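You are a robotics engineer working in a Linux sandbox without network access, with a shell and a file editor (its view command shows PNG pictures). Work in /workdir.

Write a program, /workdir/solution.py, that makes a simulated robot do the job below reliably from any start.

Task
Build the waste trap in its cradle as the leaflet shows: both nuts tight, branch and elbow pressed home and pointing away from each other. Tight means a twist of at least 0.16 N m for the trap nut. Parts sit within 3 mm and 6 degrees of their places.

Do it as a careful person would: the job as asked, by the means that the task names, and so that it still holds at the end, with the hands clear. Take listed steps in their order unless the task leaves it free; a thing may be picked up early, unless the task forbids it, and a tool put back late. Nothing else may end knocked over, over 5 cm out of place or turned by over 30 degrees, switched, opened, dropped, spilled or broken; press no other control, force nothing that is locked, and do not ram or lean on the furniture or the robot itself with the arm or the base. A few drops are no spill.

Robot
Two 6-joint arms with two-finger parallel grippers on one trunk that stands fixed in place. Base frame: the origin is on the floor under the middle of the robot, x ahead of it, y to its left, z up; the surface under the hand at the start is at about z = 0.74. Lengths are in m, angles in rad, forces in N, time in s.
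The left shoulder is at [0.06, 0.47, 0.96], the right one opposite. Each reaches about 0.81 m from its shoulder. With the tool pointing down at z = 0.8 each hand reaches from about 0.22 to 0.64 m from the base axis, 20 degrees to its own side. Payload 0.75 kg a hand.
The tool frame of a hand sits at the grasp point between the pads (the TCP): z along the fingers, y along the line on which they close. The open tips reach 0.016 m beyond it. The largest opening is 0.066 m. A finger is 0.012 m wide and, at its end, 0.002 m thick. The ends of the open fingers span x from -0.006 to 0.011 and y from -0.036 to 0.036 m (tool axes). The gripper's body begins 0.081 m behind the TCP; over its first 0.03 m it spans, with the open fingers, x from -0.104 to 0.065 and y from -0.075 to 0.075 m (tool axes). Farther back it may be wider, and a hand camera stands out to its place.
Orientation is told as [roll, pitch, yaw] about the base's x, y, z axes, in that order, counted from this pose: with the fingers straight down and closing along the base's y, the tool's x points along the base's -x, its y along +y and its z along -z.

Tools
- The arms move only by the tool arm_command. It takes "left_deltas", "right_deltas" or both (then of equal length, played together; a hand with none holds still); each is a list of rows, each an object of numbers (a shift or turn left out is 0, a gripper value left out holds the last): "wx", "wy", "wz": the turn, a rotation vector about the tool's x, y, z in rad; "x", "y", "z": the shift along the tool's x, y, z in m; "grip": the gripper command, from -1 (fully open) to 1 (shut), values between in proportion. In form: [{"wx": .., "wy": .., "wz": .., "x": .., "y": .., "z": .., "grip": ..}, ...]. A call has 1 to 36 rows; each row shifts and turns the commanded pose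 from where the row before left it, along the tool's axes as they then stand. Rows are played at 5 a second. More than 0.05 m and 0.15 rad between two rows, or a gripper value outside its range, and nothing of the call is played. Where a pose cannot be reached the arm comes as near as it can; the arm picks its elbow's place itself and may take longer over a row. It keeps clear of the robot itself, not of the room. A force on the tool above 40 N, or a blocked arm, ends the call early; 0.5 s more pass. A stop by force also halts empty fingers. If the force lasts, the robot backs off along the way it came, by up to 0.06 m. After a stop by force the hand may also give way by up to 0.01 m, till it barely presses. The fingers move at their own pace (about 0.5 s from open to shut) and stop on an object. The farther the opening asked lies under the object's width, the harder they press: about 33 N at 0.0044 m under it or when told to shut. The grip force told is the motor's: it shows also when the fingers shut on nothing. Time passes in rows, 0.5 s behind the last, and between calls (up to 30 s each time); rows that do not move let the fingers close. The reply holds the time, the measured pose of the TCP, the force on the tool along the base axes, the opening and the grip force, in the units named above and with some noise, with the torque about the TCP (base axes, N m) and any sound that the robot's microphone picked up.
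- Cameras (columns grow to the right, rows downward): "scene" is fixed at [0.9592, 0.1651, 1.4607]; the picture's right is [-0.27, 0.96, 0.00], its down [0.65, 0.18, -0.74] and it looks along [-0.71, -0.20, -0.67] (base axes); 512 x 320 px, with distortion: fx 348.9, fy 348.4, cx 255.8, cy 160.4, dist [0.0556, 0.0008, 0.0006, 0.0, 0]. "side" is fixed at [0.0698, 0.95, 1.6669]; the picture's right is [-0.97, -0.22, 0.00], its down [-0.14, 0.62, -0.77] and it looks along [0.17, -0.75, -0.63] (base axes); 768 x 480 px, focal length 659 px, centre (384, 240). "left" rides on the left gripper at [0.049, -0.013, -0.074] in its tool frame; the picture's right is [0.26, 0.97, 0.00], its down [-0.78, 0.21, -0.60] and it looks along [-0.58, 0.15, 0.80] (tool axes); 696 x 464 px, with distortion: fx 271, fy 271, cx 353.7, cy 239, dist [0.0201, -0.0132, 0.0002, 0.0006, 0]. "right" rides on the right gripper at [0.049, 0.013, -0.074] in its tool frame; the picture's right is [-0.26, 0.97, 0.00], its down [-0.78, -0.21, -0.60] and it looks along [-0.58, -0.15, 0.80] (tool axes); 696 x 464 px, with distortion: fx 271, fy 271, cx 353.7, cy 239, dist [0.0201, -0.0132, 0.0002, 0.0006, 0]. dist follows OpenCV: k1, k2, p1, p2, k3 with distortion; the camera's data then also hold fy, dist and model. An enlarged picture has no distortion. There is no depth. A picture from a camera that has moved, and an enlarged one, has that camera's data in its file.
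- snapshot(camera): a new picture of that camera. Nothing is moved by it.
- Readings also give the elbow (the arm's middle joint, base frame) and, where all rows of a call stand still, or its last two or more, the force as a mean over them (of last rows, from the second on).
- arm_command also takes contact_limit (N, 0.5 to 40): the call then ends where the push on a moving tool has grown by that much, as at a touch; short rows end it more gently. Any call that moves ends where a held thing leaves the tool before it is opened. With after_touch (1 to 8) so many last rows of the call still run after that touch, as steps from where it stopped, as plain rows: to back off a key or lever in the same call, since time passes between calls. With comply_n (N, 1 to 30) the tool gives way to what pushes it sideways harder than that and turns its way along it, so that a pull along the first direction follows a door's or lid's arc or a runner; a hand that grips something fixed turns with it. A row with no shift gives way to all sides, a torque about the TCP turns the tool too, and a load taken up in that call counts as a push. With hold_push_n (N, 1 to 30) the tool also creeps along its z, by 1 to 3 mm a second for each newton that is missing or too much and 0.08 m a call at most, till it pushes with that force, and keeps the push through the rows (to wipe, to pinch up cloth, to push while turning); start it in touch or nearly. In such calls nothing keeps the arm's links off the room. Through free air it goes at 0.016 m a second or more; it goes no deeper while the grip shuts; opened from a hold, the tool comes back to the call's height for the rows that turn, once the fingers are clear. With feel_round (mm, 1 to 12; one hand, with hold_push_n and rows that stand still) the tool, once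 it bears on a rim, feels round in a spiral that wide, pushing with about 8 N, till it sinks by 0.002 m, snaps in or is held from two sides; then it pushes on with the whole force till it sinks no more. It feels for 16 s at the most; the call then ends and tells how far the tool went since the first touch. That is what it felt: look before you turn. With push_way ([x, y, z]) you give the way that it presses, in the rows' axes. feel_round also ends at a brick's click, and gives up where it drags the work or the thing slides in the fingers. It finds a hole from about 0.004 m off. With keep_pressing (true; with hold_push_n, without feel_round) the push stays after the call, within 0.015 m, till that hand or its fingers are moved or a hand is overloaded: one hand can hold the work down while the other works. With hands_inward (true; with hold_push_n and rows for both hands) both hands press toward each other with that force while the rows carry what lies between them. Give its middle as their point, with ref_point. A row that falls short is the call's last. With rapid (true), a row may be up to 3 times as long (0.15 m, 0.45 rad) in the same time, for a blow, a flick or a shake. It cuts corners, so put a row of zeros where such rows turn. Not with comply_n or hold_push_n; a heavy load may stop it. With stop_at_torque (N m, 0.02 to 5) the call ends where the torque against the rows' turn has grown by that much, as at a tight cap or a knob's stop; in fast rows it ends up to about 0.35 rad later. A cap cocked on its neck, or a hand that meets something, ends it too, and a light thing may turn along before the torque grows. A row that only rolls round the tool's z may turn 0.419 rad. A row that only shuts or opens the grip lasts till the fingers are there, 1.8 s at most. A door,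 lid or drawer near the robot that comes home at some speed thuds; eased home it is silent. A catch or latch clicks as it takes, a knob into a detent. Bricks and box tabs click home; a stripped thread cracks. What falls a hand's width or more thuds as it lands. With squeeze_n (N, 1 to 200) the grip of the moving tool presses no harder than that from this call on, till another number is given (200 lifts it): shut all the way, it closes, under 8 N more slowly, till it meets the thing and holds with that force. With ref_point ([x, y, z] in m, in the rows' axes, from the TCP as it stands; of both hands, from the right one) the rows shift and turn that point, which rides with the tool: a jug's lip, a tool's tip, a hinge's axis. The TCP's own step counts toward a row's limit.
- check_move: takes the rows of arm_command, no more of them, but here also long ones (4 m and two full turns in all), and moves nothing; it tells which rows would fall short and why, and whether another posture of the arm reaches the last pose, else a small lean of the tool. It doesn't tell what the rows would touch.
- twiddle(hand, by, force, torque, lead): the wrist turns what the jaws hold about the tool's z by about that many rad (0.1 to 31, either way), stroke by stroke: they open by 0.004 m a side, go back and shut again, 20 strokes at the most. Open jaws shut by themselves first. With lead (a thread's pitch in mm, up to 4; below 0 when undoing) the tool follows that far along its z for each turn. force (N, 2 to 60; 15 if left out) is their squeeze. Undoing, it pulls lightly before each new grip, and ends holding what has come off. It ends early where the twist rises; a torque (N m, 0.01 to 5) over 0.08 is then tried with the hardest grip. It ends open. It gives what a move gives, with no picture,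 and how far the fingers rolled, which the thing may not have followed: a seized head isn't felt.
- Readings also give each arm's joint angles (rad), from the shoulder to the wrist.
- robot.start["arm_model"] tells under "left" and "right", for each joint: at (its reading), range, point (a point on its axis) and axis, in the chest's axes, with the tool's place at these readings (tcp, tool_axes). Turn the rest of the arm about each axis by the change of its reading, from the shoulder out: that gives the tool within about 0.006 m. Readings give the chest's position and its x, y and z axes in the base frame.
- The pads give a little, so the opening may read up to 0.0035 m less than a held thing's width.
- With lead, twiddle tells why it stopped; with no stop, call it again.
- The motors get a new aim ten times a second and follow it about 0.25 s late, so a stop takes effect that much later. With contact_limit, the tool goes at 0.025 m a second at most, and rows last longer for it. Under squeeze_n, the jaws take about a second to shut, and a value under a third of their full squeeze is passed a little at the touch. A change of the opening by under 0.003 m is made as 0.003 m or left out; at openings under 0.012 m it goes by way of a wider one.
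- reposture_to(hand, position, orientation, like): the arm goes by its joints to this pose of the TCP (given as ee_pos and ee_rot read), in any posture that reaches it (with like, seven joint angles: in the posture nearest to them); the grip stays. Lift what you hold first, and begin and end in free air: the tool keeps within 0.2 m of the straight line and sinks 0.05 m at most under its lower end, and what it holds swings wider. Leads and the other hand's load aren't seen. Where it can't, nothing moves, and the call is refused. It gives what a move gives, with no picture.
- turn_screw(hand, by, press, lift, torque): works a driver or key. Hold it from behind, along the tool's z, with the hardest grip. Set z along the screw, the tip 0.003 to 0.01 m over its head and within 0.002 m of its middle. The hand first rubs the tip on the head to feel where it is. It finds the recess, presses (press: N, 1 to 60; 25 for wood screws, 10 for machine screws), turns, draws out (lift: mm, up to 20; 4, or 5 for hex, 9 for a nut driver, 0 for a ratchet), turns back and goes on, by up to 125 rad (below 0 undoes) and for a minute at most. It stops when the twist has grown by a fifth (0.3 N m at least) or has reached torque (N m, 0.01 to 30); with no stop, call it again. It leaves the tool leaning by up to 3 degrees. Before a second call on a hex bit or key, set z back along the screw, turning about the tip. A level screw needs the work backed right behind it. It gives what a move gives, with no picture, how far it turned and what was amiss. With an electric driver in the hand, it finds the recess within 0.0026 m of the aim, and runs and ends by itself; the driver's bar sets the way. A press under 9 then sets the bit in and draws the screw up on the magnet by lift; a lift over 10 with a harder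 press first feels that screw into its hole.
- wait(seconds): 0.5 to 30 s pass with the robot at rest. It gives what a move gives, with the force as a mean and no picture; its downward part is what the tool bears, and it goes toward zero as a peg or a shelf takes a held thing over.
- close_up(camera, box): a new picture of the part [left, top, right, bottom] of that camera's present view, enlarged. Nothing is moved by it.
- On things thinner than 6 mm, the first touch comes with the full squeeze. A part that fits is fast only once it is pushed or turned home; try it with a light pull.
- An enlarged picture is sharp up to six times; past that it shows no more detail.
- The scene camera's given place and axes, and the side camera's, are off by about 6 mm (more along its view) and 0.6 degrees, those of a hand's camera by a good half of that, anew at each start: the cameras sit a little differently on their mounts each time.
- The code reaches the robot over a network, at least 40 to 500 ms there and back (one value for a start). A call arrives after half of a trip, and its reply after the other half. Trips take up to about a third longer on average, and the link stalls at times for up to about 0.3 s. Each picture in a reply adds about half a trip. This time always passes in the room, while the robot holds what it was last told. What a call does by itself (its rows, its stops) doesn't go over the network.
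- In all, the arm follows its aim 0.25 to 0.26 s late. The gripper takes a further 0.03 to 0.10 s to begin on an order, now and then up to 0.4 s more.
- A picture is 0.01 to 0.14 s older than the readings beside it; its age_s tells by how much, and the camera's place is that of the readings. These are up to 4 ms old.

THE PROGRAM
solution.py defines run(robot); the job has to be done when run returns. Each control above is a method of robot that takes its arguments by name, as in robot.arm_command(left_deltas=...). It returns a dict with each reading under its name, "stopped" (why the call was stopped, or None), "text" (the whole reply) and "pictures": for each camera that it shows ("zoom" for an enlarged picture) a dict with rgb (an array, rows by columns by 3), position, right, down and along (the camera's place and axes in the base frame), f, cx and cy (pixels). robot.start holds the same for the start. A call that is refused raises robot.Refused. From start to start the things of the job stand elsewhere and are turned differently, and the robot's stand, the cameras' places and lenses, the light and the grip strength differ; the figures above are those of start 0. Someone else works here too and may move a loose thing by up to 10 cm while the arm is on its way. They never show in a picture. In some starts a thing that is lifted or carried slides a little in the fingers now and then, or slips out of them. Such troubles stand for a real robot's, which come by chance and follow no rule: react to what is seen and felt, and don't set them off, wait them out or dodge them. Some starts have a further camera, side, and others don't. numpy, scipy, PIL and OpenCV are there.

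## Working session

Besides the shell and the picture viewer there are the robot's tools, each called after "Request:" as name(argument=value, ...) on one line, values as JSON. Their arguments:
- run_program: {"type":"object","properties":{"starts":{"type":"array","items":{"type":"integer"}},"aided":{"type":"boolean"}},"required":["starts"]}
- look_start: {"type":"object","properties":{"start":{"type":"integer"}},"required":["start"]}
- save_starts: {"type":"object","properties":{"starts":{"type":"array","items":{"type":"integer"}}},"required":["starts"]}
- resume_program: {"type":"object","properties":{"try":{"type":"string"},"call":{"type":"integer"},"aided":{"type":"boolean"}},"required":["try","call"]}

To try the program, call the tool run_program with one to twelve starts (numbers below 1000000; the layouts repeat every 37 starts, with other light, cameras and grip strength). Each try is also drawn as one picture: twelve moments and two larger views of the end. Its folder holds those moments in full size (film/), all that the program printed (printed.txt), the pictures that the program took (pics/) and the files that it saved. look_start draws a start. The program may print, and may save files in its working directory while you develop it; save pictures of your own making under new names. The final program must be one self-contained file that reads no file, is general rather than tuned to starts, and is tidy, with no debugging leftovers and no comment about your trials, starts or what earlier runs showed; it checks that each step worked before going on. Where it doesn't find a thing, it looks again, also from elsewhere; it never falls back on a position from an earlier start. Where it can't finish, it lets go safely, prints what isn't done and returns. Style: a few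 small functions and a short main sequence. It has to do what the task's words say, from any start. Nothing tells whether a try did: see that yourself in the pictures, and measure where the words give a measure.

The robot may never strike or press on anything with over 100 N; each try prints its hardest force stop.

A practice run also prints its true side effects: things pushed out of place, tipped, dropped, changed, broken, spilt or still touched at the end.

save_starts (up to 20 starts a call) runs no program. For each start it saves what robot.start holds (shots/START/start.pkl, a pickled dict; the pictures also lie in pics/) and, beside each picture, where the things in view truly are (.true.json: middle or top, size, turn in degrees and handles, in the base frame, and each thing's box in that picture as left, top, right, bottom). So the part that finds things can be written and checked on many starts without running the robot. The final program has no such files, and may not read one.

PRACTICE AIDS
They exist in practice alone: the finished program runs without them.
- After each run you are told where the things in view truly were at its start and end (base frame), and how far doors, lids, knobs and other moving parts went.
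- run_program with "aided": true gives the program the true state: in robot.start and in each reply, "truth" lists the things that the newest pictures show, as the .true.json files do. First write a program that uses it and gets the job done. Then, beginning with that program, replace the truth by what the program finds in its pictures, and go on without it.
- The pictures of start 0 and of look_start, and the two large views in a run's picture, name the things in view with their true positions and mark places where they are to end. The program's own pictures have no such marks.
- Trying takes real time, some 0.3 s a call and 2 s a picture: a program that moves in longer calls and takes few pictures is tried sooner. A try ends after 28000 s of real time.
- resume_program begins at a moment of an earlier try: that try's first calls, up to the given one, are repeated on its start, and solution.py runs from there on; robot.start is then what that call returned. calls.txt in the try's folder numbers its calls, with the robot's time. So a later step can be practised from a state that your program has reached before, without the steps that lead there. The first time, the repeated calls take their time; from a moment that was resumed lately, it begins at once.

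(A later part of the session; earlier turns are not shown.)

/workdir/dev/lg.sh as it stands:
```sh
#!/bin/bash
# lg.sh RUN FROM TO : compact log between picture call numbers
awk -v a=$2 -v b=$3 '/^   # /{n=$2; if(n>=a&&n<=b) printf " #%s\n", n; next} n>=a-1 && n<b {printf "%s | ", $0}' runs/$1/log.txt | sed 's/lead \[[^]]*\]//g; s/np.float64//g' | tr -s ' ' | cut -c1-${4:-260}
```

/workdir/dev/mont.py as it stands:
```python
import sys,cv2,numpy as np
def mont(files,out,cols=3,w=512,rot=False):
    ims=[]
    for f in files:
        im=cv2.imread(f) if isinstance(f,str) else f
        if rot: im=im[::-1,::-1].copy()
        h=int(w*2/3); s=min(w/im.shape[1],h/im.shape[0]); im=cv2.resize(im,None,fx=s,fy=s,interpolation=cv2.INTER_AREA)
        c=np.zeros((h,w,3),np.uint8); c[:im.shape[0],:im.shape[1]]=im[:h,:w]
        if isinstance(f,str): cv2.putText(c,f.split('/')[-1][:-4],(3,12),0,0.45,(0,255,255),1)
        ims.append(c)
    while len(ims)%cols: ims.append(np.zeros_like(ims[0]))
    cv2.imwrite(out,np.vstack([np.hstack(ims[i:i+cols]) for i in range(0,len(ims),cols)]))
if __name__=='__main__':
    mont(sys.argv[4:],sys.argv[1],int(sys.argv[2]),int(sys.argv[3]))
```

```bash
cd /workdir && sed -n '372,460p' runs/041_start20/log.txt | grep -v "^   #\|piece" | cut -c1-190 | sed 's/stopped in row/ROW/'; echo; grep -B40 "TROUBLE nut" runs/041_start1/log.txt | grep -v "^   #\|piece"| cut -c1-190; python3 dev/vw.py 041_start20 3 600 404 406 410 412 | tail -1; ls runs/041_start20/v40* runs/041_start20/v41*
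```

```text
  miss [-1.3  -1.78 -0.13]
shut t 541.2 tcp [397.61  48.55 880.03] lead [  1.  -5. -16.   5.   6.  -0.] F [-6.3, 8.0, 1.4] M [0.13, 0.03, 0.06] gap 0.0544 12.5 
stroke 31/32 h -2.9 firm 0 t 553.0 tcp [400.45  48.78 877.76] lead [ -9.  -5. -13.  -3.   1.   4.] F [-20.9, 22.9, 0.2] M [-0.47, -0.26, 0.2] gap 0.054 15.4 
relook nut True 0.74 [ 0.71  0.6  -1.94] [398.82  47.61 869.61]
  miss [-1.73 -2.61 -0.36]
relook nut True 0.77 [-0.09 -0.06  0.  ] [398.73  47.55 869.61]
  miss [ 0.8   1.08 -0.05]
shut t 565.6 tcp [399.32  48.23 877.15] lead [ -2. -28. -12.   7.   4.  -2.] F [-0.4, -1.0, 0.6] M [-0.14, -0.14, -0.1] gap 0.0547 12.6 
stroke 31/32 h -4.9 firm 0 t 577.3 tcp [400.04  49.35 874.88] lead [-8. -8. -8. -1. -0.  6.] F [-18.9, 20.0, -0.2] M [-0.41, -0.34, 0.25] gap 0.0547 12.7 
relook nut True 0.76 [-0.5  -0.11 -2.24] [398.23  47.44 867.38]
  miss [-1.87 -1.05 -1.83]
shut t 588.3 tcp [398.71  48.08 874.85] lead [  1. -12.  -6.   4.  -1.  -2.] F [-8.4, 10.9, -0.5] M [-0.1, -0.08, -0.04] gap 0.0545 13.0 
stroke 31/32 h -7.1 firm 0 t 599.7 tcp [399.6   49.12 872.84] lead [ -8.  -2. -18.   2.   9.   5.] F [-18.4, 18.5, -0.8] M [-0.37, -0.3, 0.2] gap 0.0545 12.5 
relook nut True 0.77 [-0.21 -0.26 -1.51] [398.02  47.18 865.86]
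  miss [-2.09 -1.42 -1.41]
shut t 610.7 tcp [397.78  48.19 872.88] lead [  3. -10. -10.  -1.   0.   1.] F [-5.7, 8.0, 1.4] M [0.12, 0.06, 0.04] gap 0.0544 12.7 
stroke 31/32 h -8.6 firm 0 t 622.1 tcp [400.49  49.   871.52] lead [-10.  -4. -12.  -0.   1.   3.] F [-18.1, 21.6, 0.8] M [-0.4, -0.2, 0.2] gap 0.0544 12.5 
relook nut True 0.76 [ 2.94 -2.92  3.43] [400.96  44.26 869.29]
  miss [-10.82  -5.36   1.65]
relook nut True 0.81 [-2.03  1.57 -4.8 ] [398.93  45.83 864.49]
  miss [-0.22  1.91 -1.38]
shut t 636.1 tcp [401.82  46.6  872.46] lead [  2. -13.  -5.   6.  -3.  -4.] F [-1.3, -3.0, 5.3] M [0.31, 0.14, 0.11] gap 0.0549 12.0 
STOP ROW 9 (left hand): the torque grew by the amount asked; the commanded pose is now the measured one ["left joints allow a turn about the tool's z of: [4.363, -1.745]", 'stoppe
stroke 7/32 h -10.0 firm 1 t 639.5 tcp [396.55  47.71 871.6 ] lead [  0. -28.  -3.   1.  -4.   2.] F [-5.5, 10.2, -2.5] M [-0.28, -0.13, -0.14] gap 0.0542 14.6 ROW 9 (left hand): 
relook nut True 0.70 [ 5.62 -3.9   3.8 ] [404.55  41.93 868.28]
  miss [-10.38  -5.83   2.04]
relook nut True 0.70 [ 0.72 -0.72  1.49] [405.27  41.21 869.77]
  miss [-11.34  -5.29   1.71]
STOP ROW 4 (left hand): the force on the tool passed its limit at 40 N (the readings are from after the stop); the commanded pose is now the measured one ["left joints allow a tur
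TROUBLE nut the hand met something
ROUTE [-26.31 -26.31 -30.31 -11.85 -12.93 -14.2  -13.09]
FOLLOW 0.67 [10.47 -5.67  0.54] [-0.17 -0.3   1.39]
SEAT nut 0.70 [-2.94  1.71] short -6.7 [0.95 0.61] yaw -0.1
swing nut left -86 of -240 pitch 15 -0.2 [ 0.  0. 15.]
ROUTE [ -7.47  -7.47 -10.13  -9.44  -9.01 -13.17 -13.14]
relook nut True 0.78 [-0.53 -2.79 -0.97] [405.91  43.19 864.96]
relook nut True 0.84 [ 0.29 -0.18 -0.61] [406.2   43.01 864.35]
relook nut True 0.84 [-0.6  -0.1  -0.33] [405.6   42.91 864.02]
  miss [ 0.32  0.42 -1.63]
shut t 674.4 tcp [407.63  43.53 871.02] lead [ 3. -5. -3.  3. -0. -1.] F [-7.1, 8.3, 3.4] M [-0.03, -0.17, -0.05] gap 0.0544 12.2 
STOP ROW 3 (left hand): the torque grew by the amount asked; the commanded pose is now the measured one ["left joints allow a turn about the tool's z of: [4.189, -1.745]", 'stops 
stroke 1/14 h -10.5 firm 1 t 675.6 tcp [406.57  43.98 874.52] lead [  2. -27.  -5.  -3.  -4.   4.] F [-11.0, 17.0, -3.3] M [-0.24, -0.09, -0.26] gap 0.0547 13.7 ROW 3 (left hand):
relook nut True 0.80 [-1.11  1.16  0.12] [404.48  44.07 864.14]
  miss [-0.14  1.66 -3.3 ]
relook nut True 0.78 [ 0.27  0.13 -0.13] [404.76  44.2  864.01]
  miss [0.54 0.9  1.94]
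shut t 684.2 tcp [406.92  43.   876.28] lead [ -1. -24. -10.   1.   3.  -1.] F [-3.4, 5.9, -0.4] M [-0.13, -0.2, -0.07] gap 0.0545 12.7 
STOP ROW 3 (left hand): the torque grew by the amount asked; the commanded pose is now the measured one ["left joints allow a turn about the tool's z of: [4.189, -1.745]", 'stops 
stroke 1/7 h -10.5 firm 2 t 685.5 tcp [404.05  42.72 879.98] lead [ -0. -25.  -5.  -0.  -2.  -1.] F [-12.8, 17.9, -2.9] M [-0.27, -0.06, -0.28] gap 0.0545 13.1 ROW 3 (left hand): 
== state 442 nut
plan nut right cost 0.9 pitch 7 lean 7 [ 0.  0. 15.] 1

stroke 30/31 h -3.2 firm 0 t 582.5 tcp [401.66  42.25 881.99] lead [ -8.  -6. -10.  -5.   5.   5.] F [-17.5, 19.7, -0.8] M [-0.45, -0.34, 0.19] gap 0.0548 14.7 
relook nut True 0.69 [ 0.75  0.17 -1.19] [400.45  41.1  870.11]
  miss [ 2.45 -2.21  3.47]
relook nut True 0.73 [ 0.81  0.94 -1.55] [401.25  42.05 868.57]
  miss [2.31 1.67 3.79]
relook nut True 0.81 [-1.08  0.01  0.94] [400.17  42.06 869.51]
  miss [-0.32  0.05 -2.09]
shut t 596.5 tcp [400.84  42.84 876.43] lead [ -1. -25.  -4.   1.   2.  -0.] F [8.2, -11.7, 2.7] M [0.12, 0.21, 0.03] gap 0.0548 14.9 
stroke 30/31 h -5.0 firm 0 t 607.2 tcp [402.81  43.14 875.61] lead [-6. -4. -7. -4.  5.  5.] F [-19.0, 19.5, 0.4] M [-0.38, -0.31, 0.16] gap 0.0548 15.3 
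relook nut True 0.72 [-0.22 -1.02 -1.27] [399.94  41.05 868.24]
  miss [-0.65 -0.88 -2.44]
shut t 617.9 tcp [400.95  43.06 874.38] lead [  3. -11.  -6.  -1.  -0.   2.] F [-7.9, 11.6, 1.3] M [0.12, 0.04, -0.01] gap 0.0546 15.0 
stroke 30/31 h -6.3 firm 0 t 629.3 tcp [402.17  43.17 872.36] lead [ -9.   1. -21.  -3.  11.  -3.] F [-18.5, 19.5, 0.4] M [-0.47, -0.35, 0.17] gap 0.0546 14.4 
relook nut True 0.76 [ 1.23  0.59 -2.52] [401.18  41.63 865.72]
  miss [-1.32 -2.07 -2.35]
shut t 640.2 tcp [400.89  43.13 873.07] lead [ 2. -8. -8.  3.  2. -4.] F [1.8, -2.4, 5.1] M [0.32, 0.29, 0.13] gap 0.0544 15.2 
STOP stopped in row 3 (left hand): the torque grew by the amount asked; the commanded pose is now the measured one ["left joints allow a turn about the tool's z of: [3.316, -2.793]", 'stoppe
stroke 13/31 h -8.8 firm 1 t 646.1 tcp [404.55  42.18 871.74] lead [  1. -25.  -8.   2.   3.  -3.] F [-1.9, 3.1, -1.1] M [-0.37, -0.12, -0.27] gap 0.0544 15.3 stopped in row 3 (left hand): t
relook nut True 0.72 [ 1.69 -1.46  2.49] [402.87  40.17 868.21]
  miss [-7.91 -4.93  0.05]
STOP stopped in row 4 (left hand): the force on the tool passed its limit at 40 N (the readings are from after the stop); the commanded pose is now the measured one ["left joints allow a tur
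TROUBLE nut the hand met something
runs/041_start20/v402_relook.jpg
runs/041_start20/v404_relook.jpg
runs/041_start20/v410_relook.jpg
runs/041_start20/v412_relook.jpgTraceback (most recent call last):
  File "/workdir/dev/vw.py", line 36, in <module>
    V=views(sys.argv[1]); mont([V.pic[int(n)] for n in sys.argv[4:]],'/tmp/m.png',int(sys.argv[2]),int(sys.argv[3]))
                                ~~~~~^^^^^^^^
KeyError: 406
```

```bash
cd /workdir && grep "swing nut" runs/041_start20/log.txt runs/041_start1/log.txt; ls runs/041_start1/v4[34]*; python3 dev/mont.py /tmp/m.png 3 600 runs/041_start20/v3{8,9}[0-9]_relook.jpg runs/041_start20/v4{02,04,10,12}_relook.jpg  runs/041_start1/v443_relook.jpg; ls runs/041_start20/film
```

```text
runs/041_start20/log.txt:swing nut left -211 of -240 pitch 22 -1.5 [ 0.  0. 15.]
runs/041_start20/log.txt:swing nut left -86 of -240 pitch 15 -0.2 [ 0.  0. 15.]
runs/041_start20/log.txt:swing nut right -163 of -240 pitch 22 -0.7 [ 0.  0. 15.]
runs/041_start1/log.txt:swing nut left -202 of -240 pitch 22 -1.5 [ 0.  0. 15.]
runs/041_start1/log.txt:swing nut left -173 of -240 pitch 30 0.2 [ 0.  0. 15.]
runs/041_start1/log.txt:swing nut right -115 of -240 pitch 15 -1.0 [ 0.  0. 15.]
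runs/041_start1/v435_relook.jpg
runs/041_start1/v443_relook.jpg
00_0s.png
01_51s.png
02_130s.png
03_248s.png
04_381s.png
05_586s.png
06_893s.png
07_1098s.png
08_1355s.png
09_1678s.png
10_2081s.png
11_2471s.png
```

View /tmp/m.png

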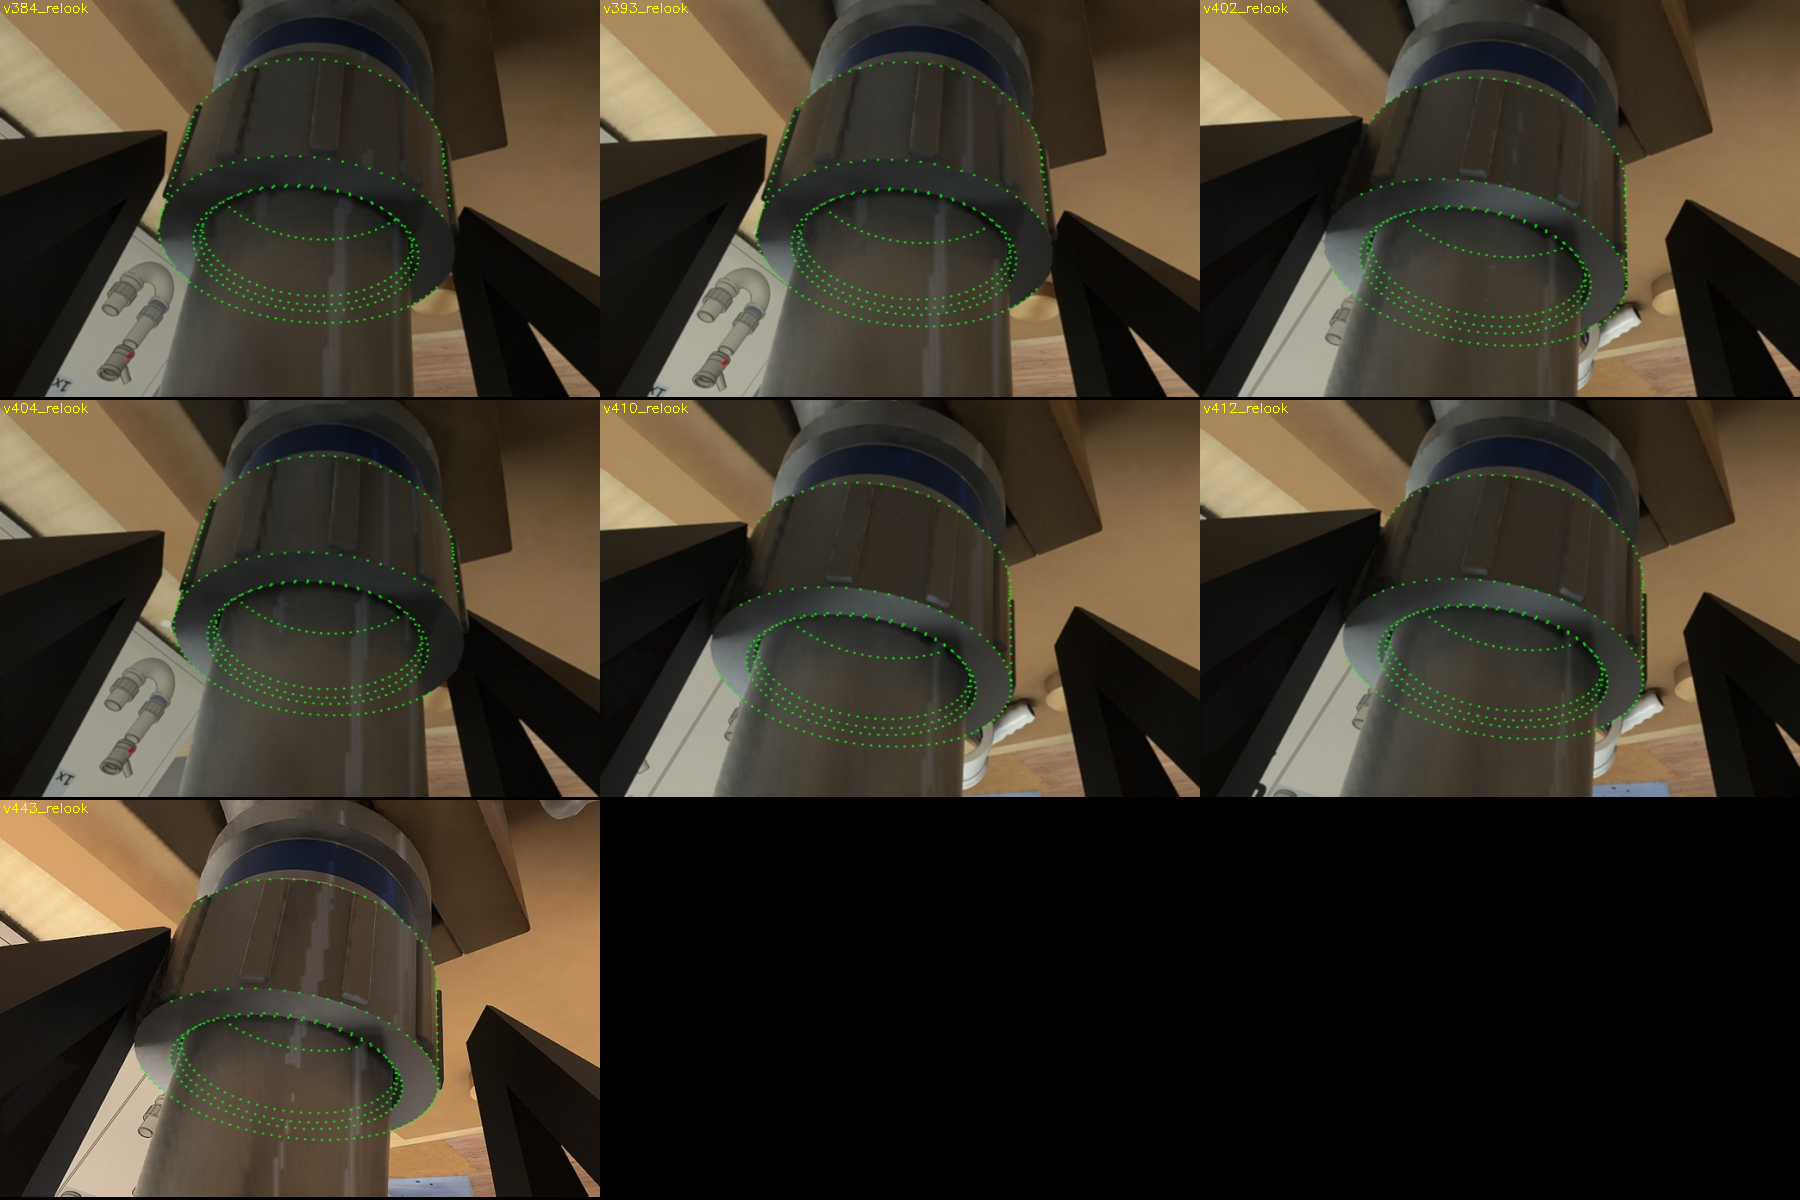

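```bash
cd /workdir && dev/lg.sh 041_start23 $(grep "== state" runs/041_start23/log.txt | tail -1 | cut -d' ' -f3) 9999 270 | head -60
```

```text
 #727
 #730
 #733
 #736
identify False [0.31 0.16 0.78] [('branch', (0.0)), ('branch', (0.0)), ('elbow', (0.0)), ('elbow', (0.0))] | identify True [0.31 0.16 0.78] [('branch', (0.0)), ('branch', (0.0)), ('branch', (0.0)), ('branch', (0.0))] | #737
 #740
 #743
identify False [0.64 0.17 0.78] [('branch', (0.2)), ('branch', (0.17)), ('branch', (0.16)), ('elbow', (0.01))] | identify True [0.64 0.17 0.78] [('branch', (0.73)), ('branch', (0.73)), ('branch', (0.73)), ('branch', (0.71))] | #744
plan branch left cost 4.5 pitch -60 lean 37 [ 0. 0. 57.] 1 | relook branch True 0.75 [ 0.88 -2.25 3.53] [647.8 163.85 781.11] | #747
plan branch left cost 4.7 pitch -60 lean 37 [ 0. 0. 57.] 1 | plan branch left cost 4.7 pitch -60 lean 37 [ 0. 0. 57.] 1 | relook branch True 0.78 [ 0.98 0.08 -1.71] [648.78 163.93 779.4 ] | #752
relook branch True 0.78 [ 0.73 0.22 -0.41] [649.51 164.15 778.99] | #754
relook branch True 0.74 [0.22 0.64 0.26] [649.73 164.79 779.25] | #756
 miss [-0.09 0.04 -0.36] | shut t 1196.7 tcp [641.44 193.35 789.97] F [-11.7, 3.9, 5.1] M [-0.02, 0.11, -0.16] gap 0.0493 29.9 | load 0.73 gap 0.0493 [-0.39 0.02 0.67] [20.17 53.58] | #759
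carry 0 0.6185383711568442 1 lean 60 yaw -74 | REFUSED it found no way there; nothing moved [ 0.55 -0.05 1.07] [-0.9 -0.59 0.47 0.47 0.77 2.61] | FOLLOW 0.77 [ 1.38 -0.21 3.84] [-0.33 0.39 -0.5 ] | #765
 load 0.75 gap 0.0493 [0.12 0.3 0.05] [0.67 0.44] | base 0.87 [-0.09 2.79 11.09] [-0.47 0.62] | #766
lower [ 0.05 -0.02 19.42] [ 3. -58. -2. 4. -3. -2.] tip 0.0 | load 0.76 gap 0.0493 [-0.01 -0.13 -0.04] [ 0.53 -0.12] | base 0.85 [ 2.92 -1.01 -0.07] [ 0.23 -0.09] | #768
lower [-3.65 0.05 1.79] [ -2. -12. 5. 8. -7. -8.] tip 0.0 | load 0.74 gap 0.0493 [ 0.04 -0.03 0.21] [-0.46 0.37] | base 0.72 [ 1.39 -1.46 7.93] [ 0.73 -1.35] | #770
lower [ 2.1 -2.4 2.2] [ 2. -30. 4. 8. -2. -10.] tip 0.0 | load 0.75 gap 0.0493 [-0.03 0.1 -0.26] [ 0.72 -0.56] | base 0.80 [-0.04 2.07 6.63] [ 1.34 -0.77] | #772
lower [0.37 1.55 1.87] [ 1. -30. -7. -2. -4. 1.] tip 0.0 | load 0.75 gap 0.0493 [ 0.02 -0.01 0.14] [ 0.22 -0.42] | base 0.82 [1.25 1.18 2.66] [2.51 0.27] | #774
lower [-0.11 0.11 0.38] [ -2. -30. -3. 8. -9. -12.] tip 0.1 | load 0.76 gap 0.0493 [ 0.1 -0.17 0.31] [-0.34 0.33] | base 0.80 [0.52 1.24 6.68] [ 0.37 -1.26] | #776
lower [ 1.55 0.42 -0.43] [ -1. -28. -6. -4. -4. 6.] tip 0.4 | load 0.78 gap 0.0493 [-0.01 0.1 -0.12] [ 0.66 -0.26] | base 0.70 [-0.56 1.48 2.09] [-1.7 5.11] | #778
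lower [-0.59 0.12 -4.86] [ -3. -28. -18. 4. 5. 1.] tip 0.3 | down t 1221.4 tcp [551.9 -45.95 984.92] F [9.4, -10.9, 0.8] M [0.21, 0.21, 0.23] gap 0.0493 30.2 | FOLLOW 0.69 [-1.23 -0.84 4.07] [ 0.61 0.03 -0.23] | #786
SEAT branch 0.72 [1.06 1.53] short 3.5 [-0.21 -0.12] yaw -164.3 | #787
swing branch right 87 of 164 pitch 45 -1.6 [ 0. 0. 12.] | ROUTE [-18.6 -18.6 -18.6 -4.4 -6.93 -4.77 -4.66] | relook branch True 0.65 [ 1.84 0.47 -1.8 ] [564.73 -64.87 952.75] | #791
relook branch True 0.76 [-1.5 0.35 1.02] [563.22 -64.52 953.77] | #793
relook branch True 0.73 [-0.78 0.01 -0.3 ] [562.44 -64.51 953.46] | #795
 miss [-1.58 -0.72 -1.04] | shut t 1250.4 tcp [557.1 -47.86 938.21] F [-8.0, -9.9, 2.1] M [-0.09, 0.11, -0.09] gap 0.0465 30.0 | relook branch True 0.74 [1.34 0.09 1.9 ] [575.02 -43.34 955.37] | #798
twisted 72.4 t 1254.5 tcp [558.68 -50. 939.39] F [-3.5, -2.8, 3.0] M [0.01, -0.25, -0.19] gap 0.0465 29.6 | swing branch right 72 of 72 pitch 37 -2.2 [ 0. 0. 12.] | ROUTE [-13.24 -13.24 -13.24 -16.49 -15.17 -14.65 -14.97] | relook branch True 0.72 [-34.33 -8.36 -2.18] [
swing branch right -66 of -103 pitch 37 -1.8 [ 0. 0. 57.] | ROUTE [-22.92 -22.92 -22.92 -15.46 -11.47 -12.29 -10.55] | relook branch True 0.73 [33.94 6.91 2.95] [574.63 -44.79 956.14] | #808
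swing branch right 72 of 72 pitch 37 -2.2 [ 0. 0. 12.] | ROUTE [-7.73 -7.73 -7.73 -7.95 -6.2 -5.79 -6.56] | relook branch True 0.76 [ -4.72 -14.26 -1.27] [569.92 -59.05 954.87] | #813
swing branch right 100 of 130 pitch 45 -1.4 [ 0. 0. 12.] | relook branch True 0.69 [-2.27 -0.81 -1.56] [567.65 -59.85 953.31] | #816
relook branch True 0.66 [-23.07 21.03 1.63] [544.58 -38.82 954.94] | #818
TROUBLE branch it does not lie as it seemed to | ROUTE [-38. -38. -38. -19.65 -16.78 -17.23 -15.31] | FOLLOW 0.58 [-5.43 -4.14 1.94] [ 0.11 -0.04 -0. ] | #826
SEAT branch 0.73 [3.48 4.59] short 0.7 [0.31 0.11] yaw -71.5 | #827
swing branch right 54 of 72 pitch 45 -2.0 [ 0. 0. 12.] | relook branch True 0.72 [-6.59 10.31 2.19] [564.57 -34.7 953.76] | #830
swing branch right 29 of 29 pitch 30 -2.9 [ 0. 0. 12.] | ROUTE [-0.52 -0.52 -0.52 -7.08 -5.15 -5.7 -8.43] | relook branch True 0.69 [-16.51 -26.75 0.55] [548.07 -61.45 954.31] | #833
swing branch right -79 of -139 pitch 45 -1.5 [ 0. 0. 57.] | ROUTE [ -8.17 -8.17 -8.17 -10.64 -3.03 -1.64 -3.33] | relook branch True 0.72 [25.57 16.67 0.01] [573.64 -44.78 954.32] | #838
swing branch right 45 of 72 pitch 45 -1.9 [ 0. 0. 57.] | relook branch True 0.72 [0.22 0.06 0.01] [573.86 -44.71 954.33] | #843
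relook branch True 0.77 [-0.2 0.44 -0.78] [573.66 -44.28 953.55] | #845
relook branch True 0.73 [-28.42 -16.4 -0.5 ] [545.24 -60.68 953.05] | #847
 miss [ 8.42 -2.72 -9.73] | STOP stopped in row 21 (right hand): the force on the tool passed its limit at 40 N (the readings are from after the stop); the commanded pose is now the measured one ["right joints allow a turn about the tool's z of: [0.873, -5.061]", 'heard
FOLLOW 0.28 [116.2 201.1 -9.51] [-0. 0. 0.] | #859
SEAT branch 0.13 [-2.07 -9.23] short -0.2 [-1.81 0.2 ] yaw -148.4 | #860
FOLLOW 0.15 [ -5.53 -19.73 19.88] [-0.05 -0.05 0. ] | #863
FOLLOW 0.15 [ -6.32 -19.71 20.02] [-0.04 -0.03 0. ] | #864
SEAT branch 0.19 [0.28 6.19] short 16.8 [-0.89 -5.75] yaw -32.0 | #865
FOLLOW 0.19 [ 23.09 -12.87 -7.6 ] [ 0. -0.02 -0. ] | #868
FOLLOW 0.24 [ 94.44 175.16 -11.49] [ 0.02 -0.03 0. ] | #869
SEAT branch 0.14 [-1.04 -6.76] short -1.0 [-1.45 0.37] yaw -146.0 | #870
 #874
 #878
 #882
 #886
 #889
identify False [ 0.48 -0.2 0.78] [('elbow', (0.07)), ('elbow', (0.07)), ('branch', (0.04)), ('branch', (0.04))] | identify True [ 0.48 -0.2 0.78] [('branch', (0.12)), ('branch', (0.12)), ('elbow', (0.11)), ('elbow', (0.11))] | #890
TROUBLE branch stopped (right hand): the force on the tool passed its limit at 58 N (the readings are from after the stop); the commanded pose is now the measured one | FOLLOW 0.11 [ 12.4 -20.12 -4.39] [ 0.02 -0.01 0.03] | #898
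FOLLOW 0.16 [153.46 -6.57 6.41] [-0.17 0.01 0.05] | #899
SEAT branch 0.19 [-5.36 -1.92] short 19.8 [-1.33 -4.86] yaw -151.0 | #900
FOLLOW 0.10 [15.71 -3.3 8.75] [-0.01 -0.03 0.05] | #903
FOLLOW 0.27 [162.93 48.73 -17.81] [-0.08 -0.19 0.04] | #904
```

```bash
cd /workdir && ls && ls src dev && wc -l src/*
```

```text
dev
pics
runs
shots
solution.py
src
start0
dev:
an1.py
an2.py
an3.py
an4.py
an5.py
autofit.py
br1.py
br2.py
br3.py
build.sh
fitshape.py
g.py
glob0.py
lg.sh
lib0.py
mont.py
off.py
offplan.py
plot.py
pose2_bend.pkl
pose2_branch.pkl
pose2_elbow.pkl
pose2_nut.pkl
pose2_pipe.pkl
pose2_washer.pkl
pose_branch.pkl
pose_elbow.pkl
rec.py
shp0.py
spig.py
t_id.py
t_p.py
t_roll.py
t_v.py
vis0.py
vw.py
x1.py
x10.py
x11.py
x12.py
x13.py
x14.py
x15.py
x16.py
x2.py
x3.py
x4.py
x5.py
x6.py
x7.py
x8.py
x9.py
x_grip.py
xlib.py

src:
00_geometry.py
10_shapes.py
20_vision.py
30_kinematics.py
40_arm.py
50_bench.py
60_finding.py
70_planning.py
80_handling.py
90_main.py
   89 src/00_geometry.py
  132 src/10_shapes.py
  202 src/20_vision.py
   55 src/30_kinematics.py
  204 src/40_arm.py
  130 src/50_bench.py
  240 src/60_finding.py
  147 src/70_planning.py
  366 src/80_handling.py
   54 src/90_main.py
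 1619 total
```

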